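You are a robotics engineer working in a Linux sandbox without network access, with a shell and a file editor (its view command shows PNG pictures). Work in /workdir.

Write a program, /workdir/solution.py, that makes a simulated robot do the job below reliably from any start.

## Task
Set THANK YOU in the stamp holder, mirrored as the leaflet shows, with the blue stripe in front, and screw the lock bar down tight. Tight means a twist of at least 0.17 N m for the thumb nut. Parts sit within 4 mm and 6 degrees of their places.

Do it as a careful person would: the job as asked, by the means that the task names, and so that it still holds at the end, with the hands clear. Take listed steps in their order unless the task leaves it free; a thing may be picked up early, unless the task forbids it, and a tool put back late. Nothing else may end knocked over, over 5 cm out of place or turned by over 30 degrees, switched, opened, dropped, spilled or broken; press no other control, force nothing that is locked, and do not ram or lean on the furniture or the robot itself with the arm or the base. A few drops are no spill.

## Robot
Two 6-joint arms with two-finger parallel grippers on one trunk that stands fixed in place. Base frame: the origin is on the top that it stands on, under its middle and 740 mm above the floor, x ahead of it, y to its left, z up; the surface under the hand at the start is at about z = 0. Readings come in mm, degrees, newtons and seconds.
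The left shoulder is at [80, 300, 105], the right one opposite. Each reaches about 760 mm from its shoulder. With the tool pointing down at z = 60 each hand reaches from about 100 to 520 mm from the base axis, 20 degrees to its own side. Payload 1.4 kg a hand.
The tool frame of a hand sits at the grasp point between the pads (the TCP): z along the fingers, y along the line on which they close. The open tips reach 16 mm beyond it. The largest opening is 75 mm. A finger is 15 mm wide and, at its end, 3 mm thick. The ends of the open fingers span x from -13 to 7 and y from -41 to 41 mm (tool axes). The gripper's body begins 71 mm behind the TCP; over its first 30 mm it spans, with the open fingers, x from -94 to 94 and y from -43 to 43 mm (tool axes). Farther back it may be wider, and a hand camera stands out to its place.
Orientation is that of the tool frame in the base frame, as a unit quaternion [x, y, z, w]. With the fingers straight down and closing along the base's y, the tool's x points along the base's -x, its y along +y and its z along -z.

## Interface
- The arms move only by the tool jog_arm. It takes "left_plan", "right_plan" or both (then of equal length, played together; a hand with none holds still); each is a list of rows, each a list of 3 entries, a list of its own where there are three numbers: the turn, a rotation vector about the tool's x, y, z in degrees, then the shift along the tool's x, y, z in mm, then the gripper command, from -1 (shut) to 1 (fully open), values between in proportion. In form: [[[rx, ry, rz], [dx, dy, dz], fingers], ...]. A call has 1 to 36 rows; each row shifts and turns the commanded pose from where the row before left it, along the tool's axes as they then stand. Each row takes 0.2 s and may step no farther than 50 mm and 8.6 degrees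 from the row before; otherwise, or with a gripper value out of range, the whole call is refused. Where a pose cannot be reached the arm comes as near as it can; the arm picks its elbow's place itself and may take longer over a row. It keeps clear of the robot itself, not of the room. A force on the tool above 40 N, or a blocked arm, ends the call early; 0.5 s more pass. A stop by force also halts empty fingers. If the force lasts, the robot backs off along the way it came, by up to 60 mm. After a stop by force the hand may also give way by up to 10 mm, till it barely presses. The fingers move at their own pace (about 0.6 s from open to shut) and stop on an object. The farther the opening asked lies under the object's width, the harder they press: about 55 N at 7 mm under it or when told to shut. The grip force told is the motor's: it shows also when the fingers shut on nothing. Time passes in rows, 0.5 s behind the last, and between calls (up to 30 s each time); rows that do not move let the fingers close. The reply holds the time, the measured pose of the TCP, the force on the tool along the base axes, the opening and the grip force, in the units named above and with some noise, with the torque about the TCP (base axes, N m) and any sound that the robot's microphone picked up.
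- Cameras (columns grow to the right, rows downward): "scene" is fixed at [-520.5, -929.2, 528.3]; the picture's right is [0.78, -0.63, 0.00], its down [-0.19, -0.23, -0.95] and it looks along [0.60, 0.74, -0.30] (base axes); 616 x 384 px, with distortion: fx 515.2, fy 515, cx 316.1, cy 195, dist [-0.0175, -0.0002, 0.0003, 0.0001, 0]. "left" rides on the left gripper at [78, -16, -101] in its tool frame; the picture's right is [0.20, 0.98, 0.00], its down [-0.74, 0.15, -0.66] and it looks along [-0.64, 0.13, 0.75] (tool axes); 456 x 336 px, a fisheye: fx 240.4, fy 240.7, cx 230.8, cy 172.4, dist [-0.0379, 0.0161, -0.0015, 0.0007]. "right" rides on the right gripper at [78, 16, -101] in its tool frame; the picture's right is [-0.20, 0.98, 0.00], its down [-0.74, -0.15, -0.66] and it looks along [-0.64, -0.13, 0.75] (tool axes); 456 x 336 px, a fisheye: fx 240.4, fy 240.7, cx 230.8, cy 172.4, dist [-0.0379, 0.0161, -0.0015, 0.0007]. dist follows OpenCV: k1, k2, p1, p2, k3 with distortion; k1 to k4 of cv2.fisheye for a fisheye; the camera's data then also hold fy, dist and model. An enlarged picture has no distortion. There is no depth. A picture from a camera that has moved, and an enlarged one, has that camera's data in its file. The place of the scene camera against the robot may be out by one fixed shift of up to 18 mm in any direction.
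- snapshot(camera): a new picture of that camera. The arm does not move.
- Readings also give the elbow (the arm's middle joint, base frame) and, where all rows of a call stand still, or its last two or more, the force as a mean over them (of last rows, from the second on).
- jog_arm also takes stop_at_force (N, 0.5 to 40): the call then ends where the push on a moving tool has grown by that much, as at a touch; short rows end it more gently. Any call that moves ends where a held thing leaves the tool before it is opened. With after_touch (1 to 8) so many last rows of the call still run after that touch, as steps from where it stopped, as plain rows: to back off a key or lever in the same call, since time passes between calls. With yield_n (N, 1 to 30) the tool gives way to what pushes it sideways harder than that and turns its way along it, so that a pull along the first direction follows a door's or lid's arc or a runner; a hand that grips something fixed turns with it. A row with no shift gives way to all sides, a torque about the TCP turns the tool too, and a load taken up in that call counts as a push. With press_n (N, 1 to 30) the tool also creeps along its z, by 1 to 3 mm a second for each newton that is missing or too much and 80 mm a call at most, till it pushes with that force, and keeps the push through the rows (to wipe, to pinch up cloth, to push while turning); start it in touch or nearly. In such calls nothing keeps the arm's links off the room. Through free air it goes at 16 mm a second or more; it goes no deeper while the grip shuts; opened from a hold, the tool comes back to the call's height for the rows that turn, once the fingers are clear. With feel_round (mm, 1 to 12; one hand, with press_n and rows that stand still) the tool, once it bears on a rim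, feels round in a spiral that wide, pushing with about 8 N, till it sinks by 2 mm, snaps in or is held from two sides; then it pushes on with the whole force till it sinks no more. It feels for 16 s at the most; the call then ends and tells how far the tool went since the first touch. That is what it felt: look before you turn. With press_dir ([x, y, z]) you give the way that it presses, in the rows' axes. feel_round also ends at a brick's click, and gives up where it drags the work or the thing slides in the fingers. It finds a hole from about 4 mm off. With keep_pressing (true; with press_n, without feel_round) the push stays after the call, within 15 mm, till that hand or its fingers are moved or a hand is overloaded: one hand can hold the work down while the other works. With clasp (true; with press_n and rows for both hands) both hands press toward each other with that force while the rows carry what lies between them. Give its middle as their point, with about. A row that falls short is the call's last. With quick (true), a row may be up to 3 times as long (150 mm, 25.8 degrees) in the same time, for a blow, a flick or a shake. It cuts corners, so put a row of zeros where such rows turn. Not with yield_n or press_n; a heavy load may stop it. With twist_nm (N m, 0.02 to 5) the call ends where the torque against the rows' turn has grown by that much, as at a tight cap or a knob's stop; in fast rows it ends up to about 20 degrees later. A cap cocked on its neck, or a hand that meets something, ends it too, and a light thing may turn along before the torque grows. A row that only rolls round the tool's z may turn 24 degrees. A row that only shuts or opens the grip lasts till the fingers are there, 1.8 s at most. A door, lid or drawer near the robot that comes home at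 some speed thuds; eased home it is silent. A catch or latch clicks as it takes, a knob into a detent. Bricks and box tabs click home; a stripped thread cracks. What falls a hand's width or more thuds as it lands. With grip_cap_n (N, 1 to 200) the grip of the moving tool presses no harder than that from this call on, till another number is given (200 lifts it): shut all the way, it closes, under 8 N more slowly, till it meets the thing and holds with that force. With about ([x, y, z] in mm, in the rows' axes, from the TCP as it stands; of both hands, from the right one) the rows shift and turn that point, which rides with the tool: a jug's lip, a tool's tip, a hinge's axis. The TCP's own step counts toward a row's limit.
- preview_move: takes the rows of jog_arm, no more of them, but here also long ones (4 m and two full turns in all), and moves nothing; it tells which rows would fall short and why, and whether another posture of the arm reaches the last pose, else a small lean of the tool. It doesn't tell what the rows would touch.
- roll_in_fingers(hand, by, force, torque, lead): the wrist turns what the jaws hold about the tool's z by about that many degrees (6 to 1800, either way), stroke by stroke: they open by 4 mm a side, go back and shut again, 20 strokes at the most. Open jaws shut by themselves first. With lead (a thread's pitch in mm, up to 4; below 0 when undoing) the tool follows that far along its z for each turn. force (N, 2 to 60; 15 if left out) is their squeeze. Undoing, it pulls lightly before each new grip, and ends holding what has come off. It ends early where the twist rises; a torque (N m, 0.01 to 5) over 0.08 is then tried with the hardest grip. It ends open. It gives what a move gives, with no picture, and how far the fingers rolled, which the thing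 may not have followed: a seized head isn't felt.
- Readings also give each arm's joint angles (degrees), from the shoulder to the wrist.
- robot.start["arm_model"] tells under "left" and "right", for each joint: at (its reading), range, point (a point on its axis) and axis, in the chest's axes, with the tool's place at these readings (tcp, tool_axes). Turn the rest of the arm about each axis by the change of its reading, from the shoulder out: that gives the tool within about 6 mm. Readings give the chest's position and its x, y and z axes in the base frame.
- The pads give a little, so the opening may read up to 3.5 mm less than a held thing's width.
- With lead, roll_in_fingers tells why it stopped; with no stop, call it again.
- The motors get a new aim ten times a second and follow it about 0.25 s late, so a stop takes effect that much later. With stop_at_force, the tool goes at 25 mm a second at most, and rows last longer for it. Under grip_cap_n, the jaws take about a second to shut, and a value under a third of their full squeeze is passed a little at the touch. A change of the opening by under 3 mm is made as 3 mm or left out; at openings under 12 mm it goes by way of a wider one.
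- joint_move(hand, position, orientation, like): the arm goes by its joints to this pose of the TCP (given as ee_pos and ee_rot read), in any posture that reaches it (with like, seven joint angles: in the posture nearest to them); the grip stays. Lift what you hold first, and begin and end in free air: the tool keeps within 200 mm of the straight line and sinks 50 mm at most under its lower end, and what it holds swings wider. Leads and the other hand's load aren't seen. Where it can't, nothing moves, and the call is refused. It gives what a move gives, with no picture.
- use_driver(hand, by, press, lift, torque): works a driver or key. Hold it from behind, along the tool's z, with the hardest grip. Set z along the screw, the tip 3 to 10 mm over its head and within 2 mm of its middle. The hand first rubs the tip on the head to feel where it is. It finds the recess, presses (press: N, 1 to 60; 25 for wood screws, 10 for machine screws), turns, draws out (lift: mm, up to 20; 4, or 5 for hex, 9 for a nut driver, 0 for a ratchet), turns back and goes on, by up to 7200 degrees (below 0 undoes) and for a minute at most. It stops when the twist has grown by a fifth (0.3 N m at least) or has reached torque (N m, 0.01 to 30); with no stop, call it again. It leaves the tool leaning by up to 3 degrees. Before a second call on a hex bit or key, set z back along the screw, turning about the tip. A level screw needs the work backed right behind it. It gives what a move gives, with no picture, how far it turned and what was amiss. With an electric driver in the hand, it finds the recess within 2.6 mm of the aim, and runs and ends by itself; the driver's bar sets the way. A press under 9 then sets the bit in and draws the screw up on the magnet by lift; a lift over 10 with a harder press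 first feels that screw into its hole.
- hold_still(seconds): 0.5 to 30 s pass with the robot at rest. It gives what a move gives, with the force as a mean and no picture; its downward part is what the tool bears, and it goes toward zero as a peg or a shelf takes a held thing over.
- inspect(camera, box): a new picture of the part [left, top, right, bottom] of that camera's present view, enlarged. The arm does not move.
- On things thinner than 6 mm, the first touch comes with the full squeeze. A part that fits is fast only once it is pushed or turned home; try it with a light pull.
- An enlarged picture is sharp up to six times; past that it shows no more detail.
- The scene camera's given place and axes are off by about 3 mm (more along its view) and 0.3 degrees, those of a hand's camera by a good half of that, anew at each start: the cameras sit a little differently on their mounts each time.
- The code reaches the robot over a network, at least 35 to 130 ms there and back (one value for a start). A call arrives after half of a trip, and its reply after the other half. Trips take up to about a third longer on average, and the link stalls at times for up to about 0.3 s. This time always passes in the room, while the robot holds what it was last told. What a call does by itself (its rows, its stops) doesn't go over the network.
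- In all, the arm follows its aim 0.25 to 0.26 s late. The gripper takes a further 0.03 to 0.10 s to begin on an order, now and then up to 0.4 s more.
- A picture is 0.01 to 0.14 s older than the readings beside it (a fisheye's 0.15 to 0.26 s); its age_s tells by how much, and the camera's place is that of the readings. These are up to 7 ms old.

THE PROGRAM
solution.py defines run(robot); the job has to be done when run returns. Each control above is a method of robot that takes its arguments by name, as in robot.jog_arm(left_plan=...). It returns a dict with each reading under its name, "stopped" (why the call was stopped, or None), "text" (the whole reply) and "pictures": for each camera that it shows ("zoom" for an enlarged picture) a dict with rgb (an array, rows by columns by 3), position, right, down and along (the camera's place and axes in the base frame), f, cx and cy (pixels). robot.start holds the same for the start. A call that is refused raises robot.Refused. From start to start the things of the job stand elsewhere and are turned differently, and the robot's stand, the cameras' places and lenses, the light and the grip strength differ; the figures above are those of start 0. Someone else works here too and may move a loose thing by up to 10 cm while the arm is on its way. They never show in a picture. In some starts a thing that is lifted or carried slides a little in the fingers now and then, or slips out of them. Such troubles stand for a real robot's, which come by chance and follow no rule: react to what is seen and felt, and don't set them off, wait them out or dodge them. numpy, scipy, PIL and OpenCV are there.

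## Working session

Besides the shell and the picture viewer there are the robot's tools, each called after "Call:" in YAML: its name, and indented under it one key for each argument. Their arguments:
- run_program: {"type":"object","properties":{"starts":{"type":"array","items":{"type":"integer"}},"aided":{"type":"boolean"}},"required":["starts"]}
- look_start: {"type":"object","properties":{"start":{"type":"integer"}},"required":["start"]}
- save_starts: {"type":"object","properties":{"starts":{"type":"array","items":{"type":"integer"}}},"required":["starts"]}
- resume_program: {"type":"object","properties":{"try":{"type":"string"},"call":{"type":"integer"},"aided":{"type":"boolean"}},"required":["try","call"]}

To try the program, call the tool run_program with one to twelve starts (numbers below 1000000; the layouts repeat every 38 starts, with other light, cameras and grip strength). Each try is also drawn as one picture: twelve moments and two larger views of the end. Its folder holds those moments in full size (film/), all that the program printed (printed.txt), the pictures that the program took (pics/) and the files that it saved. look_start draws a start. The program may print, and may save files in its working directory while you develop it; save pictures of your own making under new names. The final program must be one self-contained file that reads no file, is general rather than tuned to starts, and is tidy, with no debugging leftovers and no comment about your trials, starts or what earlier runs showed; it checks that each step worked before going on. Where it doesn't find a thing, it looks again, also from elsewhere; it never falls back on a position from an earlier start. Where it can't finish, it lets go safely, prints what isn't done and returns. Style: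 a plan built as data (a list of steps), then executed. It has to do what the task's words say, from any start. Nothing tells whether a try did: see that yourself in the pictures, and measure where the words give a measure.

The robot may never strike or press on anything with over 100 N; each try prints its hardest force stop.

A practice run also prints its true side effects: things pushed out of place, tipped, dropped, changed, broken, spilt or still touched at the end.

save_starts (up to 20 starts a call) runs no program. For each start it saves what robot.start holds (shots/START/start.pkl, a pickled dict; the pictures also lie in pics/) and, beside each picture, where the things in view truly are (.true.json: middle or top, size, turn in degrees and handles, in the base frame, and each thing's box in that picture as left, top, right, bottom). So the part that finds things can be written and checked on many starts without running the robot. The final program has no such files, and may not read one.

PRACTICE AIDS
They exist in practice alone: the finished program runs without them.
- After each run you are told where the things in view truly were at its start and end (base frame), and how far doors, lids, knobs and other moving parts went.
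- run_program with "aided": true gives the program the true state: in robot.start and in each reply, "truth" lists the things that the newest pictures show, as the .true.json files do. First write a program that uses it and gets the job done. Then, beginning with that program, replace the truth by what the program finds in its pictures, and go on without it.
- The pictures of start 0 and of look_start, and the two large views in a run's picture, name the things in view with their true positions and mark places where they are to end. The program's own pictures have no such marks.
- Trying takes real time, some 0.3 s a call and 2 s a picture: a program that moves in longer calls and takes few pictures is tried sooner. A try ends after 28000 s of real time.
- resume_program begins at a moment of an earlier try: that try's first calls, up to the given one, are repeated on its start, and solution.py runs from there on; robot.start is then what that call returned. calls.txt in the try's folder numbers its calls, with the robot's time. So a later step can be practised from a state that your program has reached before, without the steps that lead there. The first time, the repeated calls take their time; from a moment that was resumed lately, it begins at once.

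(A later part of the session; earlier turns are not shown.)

```bash
cd /workdir; cat dev/parts/60_arm.py dev/parts/70_table.py
```

```text
# --------------------------------------------------------------------- arm

DRAG = np.array([.65, .9, .85, .85, .65, .9])          # a moving joint trails its aim by this much
BREAKAWAY = np.array([1.1, 1.9, -1.3, 1.2, -1.3, 1.1])  # a short push of this size just frees it
ALL_JOINTS, WRIST_JOINTS = np.ones(6), np.array([0, 0, 0, 1, 1, 1])
SAG = np.array([0, .2, .2, 0, 0, 0])                   # a joint at rest lies this much past its aim
WIND_UP = np.array([.13, .07, .03, .08, .18, .15])     # the motor's turn against its link, per degree of lead
BACKLASH, TAUT = 0.13, 0.45                            # of the first joint, and the lead that takes it up
ROW_SHIFT, ROW_TURN, CALL_ROWS = 48.0, 8.3, 36
FULL_OPENING = 75.0


class Interrupted(Trouble):
    """The robot ended a move early."""


class Blocked(Trouble):
    """The arm cannot get there."""


def row_share(a, b):
    """The step between two poses, as a share of the longest row."""
    step = to_vector(inv(a) @ b)
    return max(norm(step[:3]) / ROW_TURN, norm(step[3:]) / ROW_SHIFT)


class Arm:
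    """One arm: where it truly is, moves that allow for its friction, and its camera."""

    def __init__(self, robot, name, calibration):
        self.robot, self.name, self.side, self.calibration = robot, name, SIDES[name], calibration
        self.lens = robot.start["pictures"][name]
        self.q = np.delete(robot.start["arm_model"][name]["at"], 2)
        self.mount = inv(forward(self.side, self.q)) @ camera_pose(self.lens)
        self.aim, self.phase = None, 1
        self.opening, self.load = FULL_OPENING, None
        self.read(robot.start)

    # Where it is

    def read(self, reply):
        q = np.delete(reply[self.name + "_joint angles"], 2)
        position, slope = jacobian(lambda v: forward(self.side, v)[:3, 3], q)
        self.note(q + slope.T @ np.linalg.solve(slope @ slope.T + np.eye(3), reply[self.name + "_ee_pos"] - position))
        self.width = reply[self.name + "_gripper_width"]
        self.reply = reply

    def note(self, motors):
        """The links' angles follow from the motors' and from how hard these push."""
        self.lead = np.zeros(6) if self.aim is None else inverse(self.side, self.aim) + SAG - motors
        q = motors - WIND_UP * np.clip(self.lead, -4, 4)
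        q[0] -= BACKLASH * np.tanh(self.lead[0] / .08)
        self.calibration.moved(self.side, np.where(abs(q - self.q) > .05, q - self.q, 0))
        self.q = q

    def tool_at(self, q):
        return true_tool(self.side, q, self.calibration.error(self.side))

    @property
    def tool(self):
        return self.tool_at(self.q)

    def joints_for(self, tool):
        """The readings at which the tool truly has this pose, or None."""
        error = self.calibration.error(self.side)
        q = inverse(self.side, inv(stand_of(self.side, error)) @ tool)
        return None if q is None else q - joint_error(q, error)

    def room(self, tool):
        return joint_room(self.joints_for(tool))

    def joints_near(self, tool):
        """Readings for this place of the tool, with the fingers tipped outward as far as the wrist needs."""
        radial = tool[:2, 3] - arm_foot(self.side)[:2]
        swing = rot_z(np.degrees(np.arctan2(radial[1], radial[0])))
        for lean in range(0, 60, 2):
            q = self.joints_for(pose(swing @ rot_y(-lean) @ swing.T @ tool[:3, :3], tool[:3, 3]))
            if q is not None and joint_room(np.r_[q[:5], 0]) > 1.5:
                return np.clip(q, JOINT_LOW + 1, JOINT_HIGH - 1)
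        raise Blocked("out of reach")

    def raised(self, tool, height, ahead=-np.inf):
        """Readings for the tool at least this high and this far ahead."""
        return self.joints_near(shift(max(ahead - tool[0, 3], 0), 0, max(height - tool[2, 3], 0)) @ tool)

    # Commands

    def find_aim(self):
        """Make the commanded pose known by commanding the present one."""
        self.aim = forward(self.side, np.clip(self.q - SAG, JOINT_LOW + .5, JOINT_HIGH - .5))
        self.read(self.robot.joint_move(hand=self.name, position=self.aim[:3, 3].tolist(),
                                        orientation=Rotation.from_matrix(self.aim[:3, :3]).as_quat().tolist()))

    def plan(self, rows):
        grip = float(np.clip(2 * self.opening / FULL_OPENING - 1, -1, 1))
        return {self.name + "_plan": [[list(map(float, row[:3])), list(map(float, row[3:])), grip] for row in rows]}

    def jog(self, rows, **options):
        self.read(self.robot.jog_arm(**self.plan(rows), **options))
        if self.reply["stopped"] or "out of reach" in self.reply["text"]:
            self.aim = None
            raise Interrupted(self.reply["stopped"] or "out of reach")

    def passable(self, path):
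        """Ask the robot through how many of these joint angles the arm could go before it meets the rest of it."""
        poses = [forward(self.side, np.clip(q, JOINT_LOW + .2, JOINT_HIGH - .2)) for q in path]
        rows = [to_vector(inv(a) @ b) for a, b in zip([self.aim] + poses, poses)]
        meeting = re.search(r"row (\d+): the arm would meet", self.robot.preview_move(**self.plan(rows))["text"])
        return int(meeting[1]) - 1 if meeting else len(path)

    def send(self, aims, **options):
        """Command these joint angles, one row each."""
        if self.aim is None:
            self.find_aim()
        rows = []
        for q in aims:
            start, end = self.aim, forward(self.side, np.clip(q, JOINT_LOW + .2, JOINT_HIGH - .2))
            count = int(row_share(start, end)) + 1
            for k in range(count):
                rows.append(np.round(to_vector(inv(self.aim) @ blend(start, end, (k + 1) / count)), 1))
                self.aim = self.aim @ from_vector(rows[-1])
        for k in range(0, len(rows), CALL_ROWS):
            self.jog(rows[k:k + CALL_ROWS], **options)

    def follow(self, path, speed=0.8):
        """Pass through these joint angles, leading each joint by its drag."""
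        points = [self.q]
        for q in path:
            start = points[-1]
            length = sum(row_share(forward(self.side, start + (q - start) * k / 4),
                                   forward(self.side, start + (q - start) * (k + 1) / 4)) for k in range(4))
            points += list(np.linspace(start, q, int(length / speed) + 2)[1:])
        aims, way = self.leading(points)
        self.send(aims + [aims[-1]] * 2 + [self.resting(points[-1], way[0])])
        self.tauten()

    def drag(self, path):
        """Pass through these joint angles, one row each, and keep on pulling."""
        aims, _ = self.leading([self.q] + path)
        self.send(aims + [aims[-1]] * 3)

    @staticmethod
    def leading(points):
        aims, way = [], np.zeros(6)
        for before, q in zip(points, points[1:]):
            way = np.where(abs(q - before) > .03, np.sign(q - before), way)
            aims.append(q - SAG + way * DRAG)
        return aims, way

    def resting(self, q, way=0):
        """The aim that leaves the joints at rest there, with the first one's backlash taken up."""
        return q - SAG + np.eye(6)[0] * np.copysign(TAUT, way or self.lead[0])

    def tauten(self):
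        if abs(self.lead[0]) < .12:
            self.send([self.resting(self.q)])

    def line_to(self, start, end):
        """Joint angles along a straight line of the tool, or None where it leaves the arm's reach."""
        count = int(2 * row_share(start, end)) + 1
        path = [self.joints_for(blend(start, end, (k + 1) / count)) for k in range(count)]
        return None if min(map(joint_room, path)) < 0 else path

    def slide(self, *poses, speed=0.8):
        lines = [self.line_to(a, b) for a, b in zip((self.tool,) + poses, poses)]
        if None in lines:
            raise Trouble("out of reach")
        self.follow(sum(lines, []), speed)

    def jiggle(self, path, joints=ALL_JOINTS, first=1.25, fading=7):
        """Pass through these joint angles with short pushes to and fro, which undo the friction and die away."""
        sizes = [1.05] * (len(path) - 1) + list(np.linspace(first, .7, fading))
        aims = []
        for k, size in enumerate(sizes):
            q = path[min(k, len(path) - 1)] - SAG
            self.phase = -self.phase
            aims += [q + self.phase * size * joints * BREAKAWAY, q]
        self.send(aims + [self.resting(path[-1], 1)])
        self.tauten()

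    def can_jiggle(self, tool):
        """Whether the rest of the robot leaves room for that at this pose of the tool."""
        return self.passable([self.joints_near(tool) + size * BREAKAWAY for size in (1.4, -1.4)]) == 2

    def ease(self, *poses, step=2.5, **options):
        """Move the tool slowly and exactly along straight lines; it gives way to what it meets."""
        path = []
        for start, end in zip((self.tool,) + poses, poses):
            count = int(norm(end[:3, 3] - start[:3, 3]) / step) + 1
            path += [self.joints_for(blend(start, end, (k + 1) / count)) for k in range(count)]
        if min(map(joint_room, path)) < 0:
            raise Trouble("out of reach")
        self.jiggle(path, **options)

    def miss(self, target, held=np.eye(4), q=None):
        """Turn and shift from a target to what rides on the tool, in the target's axes."""
        return to_vector(inv(target) @ self.tool_at(self.q if q is None else q) @ held)

    def settle(self, target, held, tolerance, rounds=6):
        """Bring what rides on the tool to a target; by the wrist alone where that will do, as it is finer."""
        for _ in range(rounds):
            miss, slope = jacobian(lambda q: self.miss(target, held, q) / tolerance, self.q)
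            if abs(miss).max() < 1:
                return True
            change = -np.linalg.pinv(slope * WRIST_JOINTS) @ miss
            if abs(miss + slope @ change).max() < .8 and joint_room(self.q + change) > 1:
                self.jiggle([self.q + change], WRIST_JOINTS)
            else:
                self.ease(target @ inv(held), step=6)
        return abs(self.miss(target, held) / tolerance).max() < 1

    def grip(self, opening, **options):
        self.opening = opening
        self.jog([np.zeros(6)] * 2, **options)

    # Its camera

    def view_of(self, picture):
        self.note(inverse(self.side, camera_pose(picture) @ inv(self.mount)))
        side, q, mount = self.side, self.q, self.mount

        def camera(state=None):
            error = (self.calibration.mean if state is None else state)[Calibration.part(side)]
            return true_tool(side, q, error) @ mount @ from_vector(error[MOUNT])

        return View(picture, camera, inv(self.camera_on_tool), self.width)

    @property
    def camera_on_tool(self):
        return self.mount @ from_vector(self.calibration.error(self.side)[MOUNT])

    def snapshot(self):
        return self.view_of(self.robot.snapshot(camera=self.name)["pictures"][self.name])

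    def zoom_box(self, points, tool=None):
        """The part of the camera's picture that shows these points, or None."""
        local = apply(inv((self.tool if tool is None else tool) @ self.camera_on_tool), points)
        pixels = project(self.lens, local)
        size = np.array(self.lens["rgb"].shape[1::-1])
        low, high = np.clip(pixels.min(0), 0, size), np.clip(pixels.max(0), 0, size)
        if (high - low).min() < 10 or local[:, 2].max() < 0:
            return None
        return [int(v) for v in np.r_[low, high]]

    def zoom(self, points):
        box = self.zoom_box(points)
        if box is None:
            return None
        return self.view_of(self.robot.inspect(camera=self.name, box=box)["pictures"]["zoom"])
# ------------------------------------------------------ what is on the table

CLEAR = 62.0    # above all the parts of the stamp
LEAFLET_SLOPE = 1.75


class Chart:
    """How high things stand, carved out of the space through which bare table was seen."""
    origin, step, levels = np.array([-150, -900]), 10, np.arange(0, 300, 20)

    def __init__(self, views, low_things):
        x, y, z = np.meshgrid(np.arange(-150, 800, self.step), np.arange(-900, 900, self.step), self.levels, indexing="ij")
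        points = np.stack([x, y, z], -1).astype(np.float32)
        free = np.zeros(x.shape, bool)
        for view in views:
            to_camera = inv(view.camera())
            bare = bare_table(view).astype(np.uint8)
            low = bare.copy()
            for shape, place in low_things:
                view.fill(low, bounds(shape, to_camera @ place, 12))
            local = apply(to_camera, points)
            pixels = view.pixels(local)
            seen = view.shows(pixels) & (local[..., 2] > 40)
            column, row = pixels[seen].round().astype(int).T
            free[seen] |= (bare[row, column] > 0) | (low[row, column] > 0) & (z[seen] > 50)
        self.heights = np.cumprod(~free, 2).sum(2) * 20.0
        # The robot is no part of the chart, and a leaflet, wider than all else, leans back from its foot.
        x, y = x[..., 0], y[..., 0]
        self.heights[(x < 145) & (abs(y) < 480)] = 0
        leaflet = ndimage.binary_opening((self.heights > 0) & (x > 340), np.ones((5, 35)))
        leaflet = ndimage.binary_dilation(leaflet, np.ones((1, 9)), mask=self.heights > 0)
        behind = np.cumsum(np.cumsum(leaflet, 0) > 0, 0) * self.step
        near = ndimage.binary_dilation(behind > 0, np.ones((5, 1)))
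        self.heights[near] = np.maximum(behind * LEAFLET_SLOPE, np.minimum(self.heights, 40))[near]
        self.widened = {margin: ndimage.grey_dilation(self.heights, footprint=cv2.getStructuringElement(
            cv2.MORPH_ELLIPSE, (2 * margin // self.step + 1,) * 2)) for margin in (0, 10, 30)}

    def height(self, points, margin):
        index = np.clip(((points[..., :2] - self.origin) / self.step).round().astype(int), 0, np.array(self.heights.shape) - 1)
        return self.widened[margin][index[..., 0], index[..., 1]]

    def hides(self, eye, point):
        """Whether something tall stands between the eye and a point of the table."""
        ray = np.linspace(np.r_[point, 15], eye, 40)
        return (self.height(ray, 0) > np.maximum(ray[:, 2], CLEAR)).sum() > 1

    def crowding(self, points):
        """How much of a body reaches into, or close to, what stands higher than the parts of the stamp."""
        z = np.maximum(points[:, 2], CLEAR)
        return sum(weight * (self.height(points, margin) > z).sum() for margin, weight in ((0, 1), (10, .6), (30, .15)))


@dataclass(eq=False)
class Thing:
    shape: object
    place: np.ndarray       # of a fitted thing: in the holder's axes
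    weight: float = 0.0     # how much it has been seen


class Table:
    """What is known of the things: those that lie loose, and those fitted in the holder."""

    def __init__(self, calibration):
        self.calibration, self.loose, self.fitted, self.chart = calibration, [], [], None

    def note(self, shape, place, weight):
        """Take in that a thing was seen lying there."""
        if self.on_holder(place):
            return None
        same = [thing for thing in self.loose if thing.shape is shape and apart(thing.place, place) < 22]
        self.loose = [thing for thing in self.loose if thing not in same]
        self.loose.append(Thing(shape, place, weight + sum(thing.weight for thing in same)))
        return self.loose[-1]

    def forget(self, place, but=None):
        self.loose = [thing for thing in self.loose if thing is but or apart(thing.place, place) > 14]

    def on_holder(self, place):
        x, y, _ = apply(inv(self.calibration.holder), place[:3, 3])
        return HOLDER.low[0] < x < HOLDER.high[0] and HOLDER.low[1] < y < HOLDER.high[1]

    def candidates(self, shape):
        """The loose things that may be of this shape, the likeliest first."""
        kinds = [shape] + FALLEN[shape]
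        return sorted((thing for thing in self.loose if thing.shape in kinds),
                      key=lambda thing: (thing.shape is not shape, -thing.weight))

    def fitted_at(self, shape, x):
        return next((thing for thing in self.fitted if thing.shape is shape and abs(thing.place[0, 3] - x) < 35), None)

    def fitted_boxes(self, but=None):
        """All but those at and beside this place in the holder."""
        return [box(thing.shape.low, thing.shape.high, self.calibration.holder @ thing.place, .3)
                for thing in self.fitted if but is None or apart(thing.place, but) > 27]

    def holder_boxes(self):
        return [(self.calibration.holder @ place, low, high) for place, low, high in HOLDER.parts]

    def loose_boxes(self, but=None):
        """All but the thing at this place."""
        return [box(thing.shape.low, thing.shape.high, thing.place) for thing in self.loose
                if but is None or apart(thing.place, but) > 14]

    def obstacles(self, but=None):
        """The loose things, the holder with all that goes into it, and the plates that the arms stand on."""
        holder = self.calibration.holder
        stands = [stand_of(side, self.calibration.error(side)) @ shift(*arm_foot(side)) for side in SIDES.values()]
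        return (self.loose_boxes(but) + [box((-40, -116, -9), (40, 116, 52), stand) for stand in stands]
                + [box(HOLDER.low, HOLDER.high, holder), box((-57, -40, 0), (57, 40, 45), holder),
                   box((-85, -13, 0), (85, 13, 45), holder)])


def clearance(points, boxes):
    """Least distance of any point from the boxes and the table; below zero if one is inside."""
    least, middle = 2 * points[:, 2].min() - 2, points.mean(0)
    for place, low, high in boxes:
        if norm(place[:2, 3] - middle[:2]) < 170 + max(high):
            local = apply(inv(place), points)
            beyond = np.maximum(low - local, local - high)
            least = min(least, (norm(np.maximum(beyond, 0), 1) + np.minimum(beyond.max(1), 0)).min())
    return least
```

```bash
cd /workdir; cat dev/parts/75_plan.py dev/parts/80_look.py
```

```text
# ---------------------------------------------------------- choosing moves

LEANS = (10, 0, 20, 30, -10, -20)
TIP = 16                        # from the TCP to the fingertips
PAD = shift(1.7, 0, -10)        # from the middle of the pads to the TCP
APPROACH = shift(z=25)          # the fingers come straight down from this far above a grip
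BODY = np.array([(x, y, z) for x in np.linspace(-94, 94, 9) for z in (-71, -110, -150)
                 for y in np.linspace(-47, 47, 7 if (abs(x), z) == (94, -71) else 4)])


def hand_points(opening):
    """Points on the fingers and the body of a hand, in the tool's axes."""
    heights = [16, 9, 2, -10, -30, -50]
    sections = [np.interp(heights, [row[0] for row in FINGER[::-1]], [row[k] for row in FINGER[::-1]]) for k in (1, 2, 3)]
    return np.vstack([BODY, [[x, side * (opening / 2 + y), z] for z, back, front, thick in zip(heights, *sections)
                             for x in np.linspace(back, front, 4) for y in (0, thick) for side in (-1, 1)]])


def body_points(shape):
    counts = np.ceil((np.array(shape.high) - shape.low) / 12).astype(int) + 1
    return np.array(list(itertools.product(*map(np.linspace, shape.low, shape.high, counts))))


def copies(shape, place):
    """The places that look the same as this one."""
    return [place @ flat(0, 0, turn) for turn in range(0, 360, 360 // shape.turns)]


@dataclass(eq=False)
class Grasp:
    arm: Arm
    reach: np.ndarray       # the pose of the open hand, in the thing's axes
    pose: np.ndarray        # and of the shut one, to which the thing aligns itself
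    width: float
    effort: float


@dataclass
class Move:
    """Take a thing from source and bring it to target; last tells whether that is its goal."""
    effort: float
    grasp: Grasp
    source: np.ndarray
    target: np.ndarray
    last: bool = False


class Planner:
    """Chooses the arm and the grip for a thing, and a place to set it down where one grip will not do."""
    DETOUR = 6.0

    def __init__(self, table, arms):
        self.table, self.arms, self.failures = table, arms, []

    def avoid(self, arm, tool, penalty):
        """From now on, poses like this one count as more awkward."""
        self.failures.append((arm, tool, penalty))

    def grasps(self, shape, turns, leans, sways=(0,), offsets=(0,), away=0):
        """Grips on a thing on the table; away is the side of its x on which it will have no neighbour."""
        grasps = []
        for arm, turn, lean, sway, offset in itertools.product(self.arms, turns, leans, sways, offsets):
            overhang = max(.2 * (lean - 10) * away * np.cos(np.radians(turn)), 0)
            height = shape.grip_height + .09 * abs(lean) + .08 * abs(sway)
            pads = flat(away * min(2 + overhang, 5), 0, turn) @ tool_down(offset, 0, height, 0, lean)
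            effort = (.025 * abs(lean - shape.lean) + .1 * max(abs(lean) - 25, 0) + .3 * (turn % 180 > 0) + .6 * overhang
                      + .006 * sway ** 2 + .3 * abs(offset))
            grasps.append(Grasp(arm, pads @ pose(rot_x(sway)) @ PAD, pads @ PAD, 2 * shape.high[1 if turn % 180 == 0 else 0], effort))
        return grasps

    def effort(self, arm, tool, lift, opening, boxes):
        """How awkward it is to have the tool at this pose, coming from where lift would shift it."""
        joints = [arm.joints_for(tool), arm.joints_for(lift @ tool)]
        room = min(map(joint_room, joints))
        if room < 3:
            return np.inf
        gap = min(gap_to_robot(arm.side, q) for q in joints + [2 * joints[1] - joints[0]])
        points = apply(tool, hand_points(opening))
        if gap < -3 or (clear := clearance(points, boxes)) < -1.5 or (crowding := self.table.chart.crowding(points)) > 14:
            return np.inf
        penalties = [penalty if np.trace(tool[:3, :3].T @ bad[:3, :3]) > 2.975 else penalty / 8
                     for other, bad, penalty in self.failures if other is arm and apart(tool, bad) < 40]
        return (.1 * max(10 - room, 0) + .08 * max(55 - joints[0][2], 0) + .015 * max(35 - gap, 0) ** 2 + sum(penalties)
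                + .3 * max(5 - clear, 0) ** 2 + crowding)

    def options(self, grasps, places, boxes, taking=False, lift=APPROACH):
        """For each grasp that can be had: the effort at the easiest of these places, and that place."""
        best = {grasp: min(((self.effort(grasp.arm, place @ (grasp.reach if taking else grasp.pose), lift, grasp.width + 9, boxes),
                             place) for place in places), key=lambda option: option[0]) for grasp in grasps}
        return {grasp: option for grasp, option in best.items() if option[0] < np.inf}

    @staticmethod
    def join(sources, targets, last=False):
        moves = [Move(grasp.effort + sources[grasp][0] + targets[grasp][0], grasp, sources[grasp][1], targets[grasp][1], last)
                 for grasp in sources if grasp in targets]
        return min(moves, key=lambda move: move.effort, default=None)

    @staticmethod
    def easiest(options, count=3):
        """The few easiest grasps of each arm."""
        ranked = sorted(options, key=lambda grasp: options[grasp][0] + grasp.effort)
        return [grasp for side in SIDES.values() for grasp in [g for g in ranked if g.arm.side == side][:count]]

    def is_free(self, shape, place, boxes):
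        points = apply(place, body_points(shape))
        return self.table.chart.height(points, 10).max() < 30 and clearance(points + (0, 0, 10), boxes) > 10

    def free_spots(self, shape, near, boxes, count=8):
        """Bare places to set a thing down, each at every turn, beginning with those near a point."""
        grid = np.array(list(itertools.product(np.arange(160, 480, 25), np.arange(-650, 651, 25))), float)
        ease = np.min([abs(norm(grid - arm_foot(side)[:2], 1) - 340) for side in SIDES.values()], 0)
        taken = []
        for point in grid[np.argsort(norm(grid - near, 1) + 1.5 * ease)]:
            if len(taken) < count and self.table.chart.height(point, 10) < 30 and all(norm(point - other) > 55 for other in taken):
                places = [flat(*point, yaw) for yaw in range(0, 360 // shape.turns, 30)]
                places = [place for place in places if self.is_free(shape, place, boxes)]
                if places:
                    taken.append(point)
                    yield places

    def removals(self, thing, near, boxes):
        """For one free spot after another: the moves that bring a thing there."""
        shape = thing.shape
        grasps = self.grasps(shape, shape.grips, LEANS + (40, -30), shape.sways, (0, -4, 4))
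        sources = self.options(grasps, copies(shape, thing.place), self.table.obstacles(thing.place), True)
        for places in self.free_spots(shape, near, boxes, 12):
            moves = [self.join(sources, self.options(self.easiest(sources), copies(shape, place), boxes)) for place in places]
            yield [move for move in moves if move]

    def next_move(self, thing, targets):
        """The move that takes a thing to one of the targets, or the first of two."""
        if not targets:
            raise Trouble("its goal is out of reach")
        shape, boxes = thing.shape, self.table.obstacles(thing.place)
        best = self.join(self.options(targets, copies(shape, thing.place), boxes, True), targets, True)
        least, floor = best.effort if best else np.inf, min(effort + grasp.effort for grasp, (effort, _) in targets.items())
        spots = self.removals(thing, next(iter(targets.values()))[1][:2, 3], boxes)
        while least > floor + self.DETOUR and (moves := next(spots, None)) is not None:
            for first in moves:
                second = self.join(self.options(self.easiest(targets), copies(shape, first.target), boxes, True), targets)
                if second and first.effort + second.effort + self.DETOUR / 2 < least:
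                    best, least = first, first.effort + second.effort + self.DETOUR / 2
        if best is None:
            raise Trouble("it is out of reach")
        return best

    def fitting(self, thing, goals, lift, away):
        """The next move toward one of these places in the holder."""
        grasps = self.grasps(thing.shape, (0, 180), LEANS, away=away)
        return self.next_move(thing, self.options(grasps, goals, self.table.loose_boxes(thing.place), lift=lift))

    def righting(self, thing):
        """The next move toward tipping a fallen thing over."""
        shape, boxes = thing.shape, self.table.obstacles(thing.place)
        goals = [place @ shape.tipped for places in self.free_spots(shape, thing.place[:2, 3], boxes, 4) for place in places]
        grasps = self.grasps(shape, (0,), np.negative(shape.tipping_leans)) + self.grasps(shape, (180,), shape.tipping_leans)
        return self.next_move(thing, self.options(grasps, goals, boxes) if goals else {})

    def aside(self, thing, room):
        """The move that takes a thing out of a box."""
        spots = self.removals(thing, thing.place[:2, 3], self.table.obstacles(thing.place) + [room])
        moves = list(itertools.chain(*itertools.islice(spots, 3)))
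        if not moves:
            raise Trouble(f"{thing.shape.name} is out of reach")
        return min(moves, key=lambda move: move.effort)

    def spot_for(self, load):
        """A place on the table for what a hand holds."""
        arm, boxes, best = load.arm, self.table.obstacles(), (np.inf, None)
        for places in self.free_spots(load.shape, arm.tool[:2, 3], boxes):
            for place in itertools.chain(*(copies(load.shape, place) for place in places)):
                effort = self.effort(arm, place @ inv(load.held), APPROACH, arm.width + 10, boxes)
                best = min(best, (effort, place), key=lambda option: option[0])
            if best[0] < 1:
                break
        if best[1] is None:
            raise Trouble("no room to set it down")
        return best[1]
# ----------------------------------------------------------------- looking

def in_camera(view, boxes):
    to_camera = inv(view.camera())
    return [(to_camera @ place, low, high) for place, low, high in boxes]


def square(centre, half):
    return corners((*(centre - half), 0), (*(centre + half), Block.relief))


class Load:
    """A thing in the fingers; its pose is kept against the hand's camera."""

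    def __init__(self, arm, shape, held):
        self.arm, self.shape, self.taken, self.width = arm, shape, held, arm.width
        self.local = inv(arm.camera_on_tool) @ held
        self.cov = np.diag(np.array([.35, .7, .5, .8, 1.2, .9]) ** 2)

    @property
    def held(self):
        return self.arm.camera_on_tool @ self.local

    @property
    def place(self):
        return self.arm.tool @ self.held

    def is_there(self):
        return self.arm.width > self.width - 6

    def look(self):
        """Measure how it sits in the fingers; tells whether it could be made out."""
        arm, shape = self.arm, self.shape
        if not self.is_there():
            raise Trouble("it slipped out")
        view = arm.zoom(bounds(shape, self.place, 10))
        view.hand = view.hand_mask(0, -3)
        fingers = [box((-20, side * (arm.width / 2 - .4), -30), (8, side * (arm.width / 2 + 9), 16.5), view.tool)
                   for side in (-1, 1)]
        across = abs(self.held[1, :3])
        spread = np.r_[1.5 + 2.5 * across, 3 - across]
        sight = fit_shape(view, shape, self.local, 1.5, .4 * spread, fingers)
        for reach in (4, 10):
            shifted = fit_shape(view, shape, self.local, reach, spread * reach / 4, fingers, starts=reach)
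            sight = shifted if shifted.score > sight.score + .05 else sight
            if sight.score > .42:
                break
        if sight.score < .3:
            return False
        change = to_vector(inv(self.local) @ sight.pose)
        if change @ np.linalg.solve(self.cov + sight.cov, change) > 20:
            self.cov += np.diag(np.r_[.3 + 6 * across, 4 - 3.7 * across] ** 2)
        gain = self.cov @ np.linalg.inv(self.cov + sight.cov)
        self.local = self.local @ from_vector(gain @ change)
        self.cov += np.diag(np.r_[.05 + .15 * across, .1 - .05 * across] ** 2) - gain @ self.cov
        return True


class Eyes:
    """Looks through the hands' cameras, and keeps the table and the calibration up to date."""

    def __init__(self, table):
        self.table, self.calibration, self.has_holder = table, table.calibration, False

    def find_holder(self, arm, view, centre, half):
        """Look for the holder by its stripe."""
        guesses = holder_guesses(view, centre, half)
        for pair in zip(guesses[::2], guesses[1::2]):
            close = arm.zoom(np.vstack([bounds(HOLDER, guess, 10) for guess in pair]))
            if close is None:
                continue
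            to_camera = inv(close.camera())
            sights = [fit_shape(close, HOLDER, to_camera @ guess, 12, (4, 4, 4, 10, 10, 20),
                                [box(t.shape.low, t.shape.high, to_camera @ guess @ t.place) for t in self.table.fitted], 3)
                      for guess in pair]
            sight = max(sights, key=lambda s: s.score)
            if sight.score < .42 or sight.shown < .3:
                continue
            if self.has_holder and self.calibration.observe(close, sight, 6, ITSELF) is not None:
                return True
            before = self.calibration.mean.copy(), self.calibration.cov.copy()
            self.calibration.reset_holder(close.camera() @ sight.pose)
            if self.calibration.observe(close, sight, 6, ITSELF) is not None:
                self.has_holder = True
                return True
            self.calibration.mean, self.calibration.cov = before
        return False

    def see_holder(self, arm, covers=(), reach=5):
        """Measure the hand's place against the holder; tells whether that could be made out."""
        holder = self.calibration.holder
        view = arm.zoom(bounds(HOLDER, holder, 12))
        if view is not None:
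            covers = in_camera(view, list(covers) + self.table.fitted_boxes() + self.table.loose_boxes())
            sight = fit_shape(view, HOLDER, inv(view.camera()) @ holder, reach, (1, 1, 1, 6, 6, 6), covers, starts=2)
            sight.cov /= max(sight.shown, .1) ** 2
            if sight.score > .3 and self.calibration.observe(view, sight, 5, ITSELF) is not None:
                return True
            self.calibration.loosen_holder(2, 1)
            if sight.score > .5 and sight.shown > .6:
                self.calibration.loosen_arm(arm.side)
            if sight.score > .42 and self.calibration.observe(view, sight, 6, ITSELF) is not None:
                return True
        return self.find_holder(arm, arm.snapshot(), holder[:2, 3], 220)

    def see_part(self, arm, shape, part, covers=()):
        """Measure the hand's place against a stud or a nut with this pose in the holder; tells whether it is there."""
        place = self.calibration.holder @ part
        view = arm.zoom(bounds(shape, place, 9))
        if view is None:
            return False
        sight = fit_shape(view, shape, inv(view.camera()) @ place, 4, (.3, .3, .3, 2, 2, 2), in_camera(view, covers), starts=3)
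        if sight.score < .55 or sight.shown < .8:
            return False
        self.calibration.loosen_holder(.7, 0)
        return self.calibration.observe(view, sight, 5, part) is not None

    def see_blocks(self, arm, blocks):
        """Measure how far along its row each of these fitted blocks stands; gives those seen to sit properly."""
        holder, seated = self.calibration.holder, []
        view = arm.zoom(np.vstack([bounds(block.shape, holder @ block.place, 14) for block in blocks]))
        for block in blocks if view else ():
            hiding = self.table.holder_boxes() + self.table.fitted_boxes(block.place)
            for x in block.place[0, 3] + np.array([0, 6, -6, 12, -12]):
                guess = shift(np.clip(x, 10 - POCKET_END, POCKET_END - 10), block.place[1, 3], FLOOR)
                beside = [box(block.shape.low, block.shape.high, holder @ guess @ shift(20.5 * side), .3)
                          for side in {np.sign(other.place[0, 3] - block.place[0, 3]) for other in self.table.fitted
                                       if other is not block and apart(other.place, block.place) < 27}]
                sight = fit_shape(view, block.shape, inv(view.camera()) @ holder @ guess, 4, (2, 2, 3, 3, 2, 3),
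                                  in_camera(view, hiding + beside), 3)
                off = to_vector(inv(holder @ guess) @ standing(view.camera(), block.shape, sight, FLOOR))
                likeness, shape, turn = read_glyph(view, sight.pose)
                if likeness > .7 and shape is block.shape and turn % (360 / shape.turns) == 0 \
                        and abs(off[4]) < 2.4 and abs(off[2]) < 5:
                    block.place = guess @ shift(off[3])
                    seated.append(block)
                    break
        return seated

    def see_bars(self, arm, view, centre, half):
        """View and sight of the bar, wherever a dark strip turns out to be it."""
        for guess in bar_guesses(view, centre, half):
            close = arm.zoom(bounds(BAR, guess, 20))
            if close is not None:
                sight, shape = max(((fit_shape(close, shape, inv(close.camera()) @ guess, 10, (2, 2, 4, 6, 6, 6), starts=2), shape)
                                    for shape in [BAR] + FALLEN[BAR] * bool(self.table.chart)), key=lambda fit: fit[0].score)
                if sight.score > .42 and sight.shown > .5:
                    yield close, shape, sight

    def known_in(self, view, loose=True):
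        """Shape and pose, in a camera's axes, of the known things."""
        to_camera = inv(view.camera())
        return ([(thing.shape, to_camera @ self.calibration.holder @ thing.place) for thing in self.table.fitted]
                + [(thing.shape, to_camera @ thing.place) for thing in self.table.loose if loose])

    def see_small_things(self, arm, centre, half):
        """View, shape and sight of the blocks and nuts in a square of the table, as far as they show well."""
        view = arm.zoom(square(centre, half))
        if view is None:
            return []
        if arm.load:
            view.fill(view.hand, bounds(arm.load.shape, arm.load.local, 3))
        found, chart, camera = blocks_in(view, centre, half + 20), self.table.chart, view.camera()
        for finder in (any_nuts_in, fallen_blocks_in) if chart else ():
            found += finder(view, centre, half + 20, [(shape, sight.pose) for shape, sight in found] + self.known_in(view, False))
        if not chart:
            found += nuts_in(view, centre, half + 20)
        return [(view, shape, sight) for shape, sight in found
                if view.f > sight.pose[2, 3] and camera[2, 3] > .53 * norm(sight.pose[:3, 3])
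                and not (chart and chart.hides(camera[:3, 3], (camera @ sight.pose)[:2, 3]))]

    def measure(self, arm, shape, place, reach=5):
        """The exact place of a thing that lies about there, or None."""
        view = arm.zoom(bounds(shape, place, 2 * reach))
        if view is None:
            return None
        covers = in_camera(view, self.table.loose_boxes(place) + self.table.holder_boxes())
        sight = fit_shape(view, shape, inv(view.camera()) @ place, reach, (2, 2, 4, 5, 5, 5), covers, starts=3)
        return self.calibration.observe(view, sight, 7) if sight.score > .4 else None

    def take_in(self, found):
        """Note what a close look has shown, in place of what was thought to lie there; gives those things."""
        things = []
        for view, shape, sight in found:
            if not self.table.on_holder(standing(view.camera(), shape, sight)) and self.calibration.observe(view, sight, 7) is not None:
                things.append(self.table.note(shape, standing(view.camera(), shape, sight), 2 + sight.score))
                self.table.forget(things[-1].place, but=things[-1])
        return things

    def look_over(self, arm, centre, half):
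        return self.take_in(self.see_small_things(arm, centre, half))

    def look_round(self, arm, point, for_bar):
        """Look closely at whatever shows near a point that no known thing accounts for."""
        view = arm.snapshot()
        if for_bar:
            return self.take_in(list(self.see_bars(arm, view, point, 260)))
        spots = [spot for spot in spots_in(view, 300, self.known_in(view))
                 if not self.table.chart.hides(view.camera()[:3, 3], spot) and not self.table.on_holder(shift(*spot))]
        for spot in sorted(spots, key=lambda spot: norm(spot - point))[:5]:
            self.look_over(arm, spot, 45)

    def scan(self, arm, seen):
        """Search all that a raised camera shows; adds the camera, shape and sight of what it finds to seen."""
        view = arm.snapshot()
        below = view.camera()[:2, 3]
        self.find_holder(arm, view, below, 400)
        known = [standing(camera(), shape, sight)[:2, 3] for camera, shape, sight in seen]
        spots = [spot for spot in spots_in(view, 360) if sum(norm(spot - place) < 25 for place in known) < 2]
        found = list(self.see_bars(arm, view, below, 420))
        for _ in range(5):
            if spots:
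                group = np.array([spot for spot in spots if abs(spot - spots[0]).max() < 120])
                centre = (group.min(0) + group.max(0)) / 2
                found += self.see_small_things(arm, centre, 125)
                spots = [spot for spot in spots[1:] if abs(spot - centre).max() > 100]
        for close, shape, sight in found:
            if not self.table.on_holder(standing(close.camera(), shape, sight)) and \
                    self.calibration.observe(close, sight, 7) is not None:
                seen.append((close.camera, shape, sight))
        return view
```

```bash
cd /workdir; sed -n 1,300p dev/parts/85_job.py
```

```text
# ----------------------------------------------------------------- the job

def folded(swing, glance=0):
    """Joint angles of a raised, drawn-in arm; at glance 1 or -1 its camera looks straight down, inward or outward."""
    return np.array([swing, -5, 90 + 7 * abs(glance), 84, 90 - 35 * glance, 90 * glance], float)


SURVEY = [(-35, -1), (0, -1), (35, -1), (65, -1), (35, 1), (0, 1), (-35, 1), (-65, 1)]
BACK, FRONT = 1, -1
RUBBING, TIGHT = .14, .38       # torques in N m as read; the wrist's own friction makes up to 0.1 of them


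class Job:
    """The skills that the plan's steps are made of."""

    def __init__(self, robot):
        self.robot, self.calibration = robot, Calibration()
        self.arms = [Arm(robot, name, self.calibration) for name in SIDES]
        self.table = Table(self.calibration)
        self.eyes, self.planner = Eyes(self.table), Planner(self.table, self.arms)
        self.arm = None
        self.left_at = None     # where a thing last left the fingers without standing in a known place
        self.surveys, self.leeway = 0, 30
        self.holder_lost, self.holder_sought = False, None      # the latter: with how many things fitted

    @property
    def holder(self):
        return self.calibration.holder

    @property
    def load(self):
        return self.arm and self.arm.load

    # Getting about

    def moving_points(self, arm):
        points = hand_points(arm.width)
        return np.vstack([points, apply(self.load.held, body_points(self.load.shape))]) if self.load else points

    def rise(self, arm):
        """Go straight up till the hand and its load are above the parts of the stamp."""
        missing = CLEAR - apply(arm.tool, self.moving_points(arm))[:, 2].min()
        if missing > 0:
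            arm.follow([arm.joints_near(shift(z=z) @ arm.tool) for z in np.linspace(0, missing, 5)[1:]], .25)

    def travel(self, arm, goal, then=None):
        """Go to these joint angles by the way that keeps best clear of everything.

        If the tool is to go on to the pose then, there has to be room for it there.
        """
        self.use(arm)
        self.rise(arm)
        points = self.moving_points(arm)

        def stops(route, count):
            return [q for a, b in zip([arm.q] + route, route) for q in np.linspace(a, b, count + 1)[1:]]

        def risk(route):
            bodies = [apply(arm.tool_at(q), points) for q in stops(route, 8)]
            return sum(self.table.chart.crowding(p) + max(CLEAR - 8 - p[:, 2].min(), 0) for p in bodies) + .3 * len(route)

        routes = [[goal]]
        for least in ((130,), (170,), (215,), (100, 220), (170, 220)):
            with contextlib.suppress(Trouble):
                start, end = arm.raised(arm.tool, *least), arm.raised(arm.tool_at(goal), *least)
                routes += [[start, end, goal], [start, folded(min(start[0], 45)), folded(min(end[0], 45)), end, goal]]
        work = [] if then is None else [arm.joints_near(then)]
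        arm.find_aim()
        for route in sorted(routes, key=risk):
            path = stops(route, 30 // len(route))
            passed = arm.passable(path + work)
            if passed == len(path + work):
                return arm.follow(route)
            if passed >= len(path):
                break
        self.planner.avoid(arm, arm.tool_at(goal) if then is None else then, 15)
        raise Blocked("the robot itself is in the way")

    def use(self, arm):
        """Only one arm works at a time; the other waits folded."""
        if self.arm not in (arm, None):
            self.travel(self.arm, PARKED)
        self.arm = arm

    # Finding the things

    def unfold(self):
        for arm in self.arms:
            arm.opening = 0
            arm.follow([arm.raised(arm.tool, 170), folded(arm.q[0]), PARKED])

    def survey(self):
        """Look over the whole table from above, from other places each time."""
        self.use(None)
        offset = (0, 17, -12, 8)[self.surveys % 4]
        self.surveys += 1
        views, seen = [], []
        for arm in self.arms:
            arm.opening = 0
            for swing, glance in SURVEY:
                arm.follow([folded(swing + offset, glance)])
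                views.append(self.eyes.scan(arm, seen))
            arm.follow([PARKED])
        if not self.eyes.has_holder:
            raise Trouble("no holder to be seen")
        self.table.loose = []
        for camera, shape, sight in seen:
            self.table.note(shape, standing(camera(), shape, sight), sight.score)
        self.table.chart = Chart(views, [(thing.shape, thing.place) for thing in self.table.loose] + [(HOLDER, self.holder)])

    def viewpoints(self, point):
        """Bring a camera over a point from one side after another, with the nearer arm first; gives the arm each time."""
        for arm in sorted(self.arms, key=lambda arm: norm(point - arm_foot(arm.side)[:2])):
            x, y = point - arm_foot(arm.side)[:2]
            for roll, low in ((0, 120), (-70, 95), (70, 95)) if np.hypot(x, y) < 560 else ():
                with contextlib.suppress(Blocked):
                    places = (arm.joints_near(tool_down(*point, z, np.degrees(np.arctan2(y, x)) + roll)) for z in range(low, 230, 30))
                    goal = next((q for q in places if self.table.chart.crowding(apply(arm.tool_at(q), hand_points(FULL_OPENING))) < 2), None)
                    if goal is not None:
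                        arm.opening = FULL_OPENING
                        self.travel(arm, goal)
                        yield arm

    def cameras(self, point):
        """The working arm as it stands, then the viewpoints."""
        return itertools.chain([self.arm] if self.arm and norm(self.arm.tool[:2, 3] - point) < 100 else [], self.viewpoints(point))

    def calibrate(self):
        """Each arm looks at the holder from three sides, which tells how it differs from its readings."""
        for arm in self.viewpoints(self.holder[:2, 3]):
            self.eyes.see_holder(arm, reach=10)

    def check_holder(self, arm, covers=(), reach=5):
        """Look at the holder; if it does not show from here, it first has to be seen from elsewhere."""
        if not self.eyes.see_holder(arm, covers, reach) and self.holder_sought != len(self.table.fitted):
            self.holder_lost = True
            raise Trouble("the holder is not to be seen")

    def seek_holder(self):
        if not any(self.eyes.see_holder(arm, reach=10) for arm in self.viewpoints(self.holder[:2, 3])):
            self.survey()
        self.holder_lost, self.holder_sought = False, len(self.table.fitted)

    def search(self, shape, point):
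        """Look round a point from one side after another, till one more thing that may be of this shape is known."""
        known = len(self.table.candidates(shape))
        for arm in self.cameras(point):
            self.eyes.look_round(arm, point, shape is BAR)
            if len(self.table.candidates(shape)) > known:
                return

    def locate(self, shape):
        point, self.left_at = self.left_at, None
        if point is not None:
            self.search(shape, point)
        if not self.table.candidates(shape):
            self.survey()
        if not self.table.candidates(shape):
            raise Trouble("it is nowhere to be seen")
        return self.table.candidates(shape)[0]

    # Taking and setting down

    def approach(self, thing, move):
        """Go above a thing and look; tells whether it lies as the move expects."""
        arm, shape = move.grasp.arm, thing.shape
        self.use(arm)
        arm.opening = move.grasp.width + 16
        tool = move.source @ move.grasp.reach
        self.travel(arm, arm.joints_near(shift(z=CLEAR - 5) @ tool), tool)
        self.table.loose.remove(thing)
        seen = self.eyes.look_over(arm, thing.place[:2, 3], 55)
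        found = [other for other in seen if other.shape is shape]
        if (shape in (BAR, BAR_ON_SIDE) or thing.weight > 2) and not found and all(apart(other.place, thing.place) > 14 for other in seen) \
                and (place := self.eyes.measure(arm, shape, move.source, 8)) is not None:
            found = [self.table.note(shape, place, 2)]
        for other in found:
            place = min(copies(shape, other.place), key=lambda place: abs(yaw_of(inv(move.source) @ place)))
            if apart(place, move.source) < 15 and abs(yaw_of(inv(move.source) @ place)) < 16:
                move.source = flat(*place[:2, 3], yaw_of(move.source if shape in ROUND else place))
                return True
        if not found:
            self.planner.avoid(arm, tool, 4)
            self.left_at = thing.place[:2, 3]
        return False

    def take(self, shape, move):
        arm, grasp = move.grasp.arm, move.grasp
        gap = clearance(apply(move.source @ grasp.reach, hand_points(grasp.width + 8)), self.table.obstacles(move.source))
        arm.opening = grasp.width + 8 + 2 * np.clip((gap - 2) / 2, 0, 3)
        arm.slide(APPROACH @ move.source @ grasp.reach, speed=.4)
        place = self.eyes.measure(arm, shape, move.source)
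        if place is None:
            raise Trouble("it is not there any more")
        place = flat(*place[:2, 3], yaw_of(move.source if shape in ROUND else place))
        tool = place @ grasp.reach
        if arm.can_jiggle(tool):
            arm.ease(shift(z=-4) @ APPROACH @ tool, shift(z=-5) @ APPROACH @ tool, tool, step=4)
            if abs(arm.tool[2, 3] - tool[2, 3]) < 6:
                arm.settle(place, inv(grasp.reach), np.array([3, 3, 3, 1.5, 1.5, 1.5]), 2)
        else:
            with contextlib.suppress(Interrupted):
                arm.slide(tool, speed=.1)
        if abs(arm.miss(place, inv(grasp.reach))[3:]).max() > 4.5:
            raise Trouble("the fingers did not get round it")
        arm.grip(0, grip_cap_n=200)
        if abs(arm.width + .8 - grasp.width) > (6 if shape in FALLEN_BLOCKS else 3.2):
            raise Trouble("the grip missed it")
        held = inv(arm.tool) @ tool @ inv(grasp.pose)
        held[1, 3] -= apply(held, (0, 0, shape.grip_height))[1]
        self.table.forget(place)
        arm.load = Load(arm, shape, held)

    def pick_up(self, thing, move):
        """Lift a thing as the move says; tells whether that was possible."""
        try:
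            if not self.approach(thing, move):
                return False
            self.take(thing.shape, move)
        except Blocked:
            return False
        except Trouble:
            self.planner.avoid(move.grasp.arm, move.source @ move.grasp.reach, 8)
            raise
        self.rise(self.arm)
        self.load.look()
        return True

    def let_go(self, gap):
        """Open the fingers by this much on each side, and lift the hand."""
        arm = self.arm
        arm.grip(arm.width + 1 + 2 * gap)
        arm.load = None
        if abs(arm.tool[2, 1]) > .6:    # one finger is under the thing
            arm.slide(arm.tool @ shift(z=-15), speed=.2)
        self.rise(arm)

    def set_down(self, place):
        load, arm = self.load, self.arm
        self.travel(arm, arm.joints_near(shift(z=CLEAR) @ place @ inv(load.held)), place @ inv(load.held))
        known = load.look()
        self.eyes.look_over(arm, place[:2, 3], 70)
        if not self.planner.is_free(load.shape, place, self.table.obstacles()):
            raise Trouble("its place on the table is taken")
        arm.follow([arm.joints_near(shift(z=z) @ place @ inv(load.held)) for z in (45, 30, 15)], .3)
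        arm.ease(shift(z=-2) @ place @ inv(load.held), step=4)
        if self.height() > place[2, 3] + 12:
            raise Trouble("it did not reach the table")
        if known and tilt_of(place) < 5:
            self.table.note(load.shape, flat(*load.place[:2, 3], yaw_of(load.place)), 10)
        else:
            self.left_at = place[:2, 3]
        self.let_go(5)

    def fetch(self, shape, goals, lift, away=0):
        """Get a thing into a hand so that it can go to one of the goals in the holder; gives that goal."""
        for _ in range(30):
            thing = self.locate(shape)
            try:
                move = self.planner.righting(thing) if thing.shape is not shape else self.planner.fitting(
                    thing, [self.holder @ goal for goal in goals], self.holder @ lift @ inv(self.holder), away)
            except Trouble:
                self.table.loose.remove(thing)
                self.left_at = thing.place[:2, 3]
                raise
            goal = inv(self.holder) @ move.target
            if self.pick_up(thing, move):
                if move.last and thing.shape is shape:
                    return goal
                self.set_down(move.target)
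        raise Trouble("it cannot be got hold of")

    # Turning the holder

    def best_stroke(self, tool_at, strokes):
        """Choose an arm and one of the strokes: each is its worth and its first and last yaw, in whole tens."""
        best = (0, None)
        for arm in self.arms:
            efforts = {yaw: self.planner.effort(arm, tool_at(yaw), shift(z=15), 34, []) for yaw in range(0, 360, 10)}
            for worth, start, end in strokes:
                worst = max(efforts[yaw % 360] for yaw in range(min(start, end), max(start, end) + 1, 10))
                best = max(best, (worth / (1 + worst / 15), arm, start, end), key=lambda option: option[0])
        if best[1] is None:
            raise Trouble("it is out of reach")
        return best[1:]

    def make_room(self):
        """Take the stamp's parts out of the circle that the holder sweeps; tells whether that is clear now."""
        for _ in range(10):
            near = [thing for thing in self.table.loose if SWEPT_RADIUS > norm(
                apply(thing.place, body_points(thing.shape))[:, :2] - self.holder[:2, 3], 1).min()]
            if not near or any(thing.shape.name in SPARE_LETTERS for thing in near):
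                return not near
            move = self.planner.aside(near[0], box((-SWEPT_RADIUS,) * 3, (SWEPT_RADIUS,) * 3, flat(*self.holder[:2, 3], 0)))
            if self.pick_up(near[0], move):
                self.set_down(move.target)
        return False

    def face_front(self):
        """Turn the holder by its rib till the blue stripe is in front."""
```

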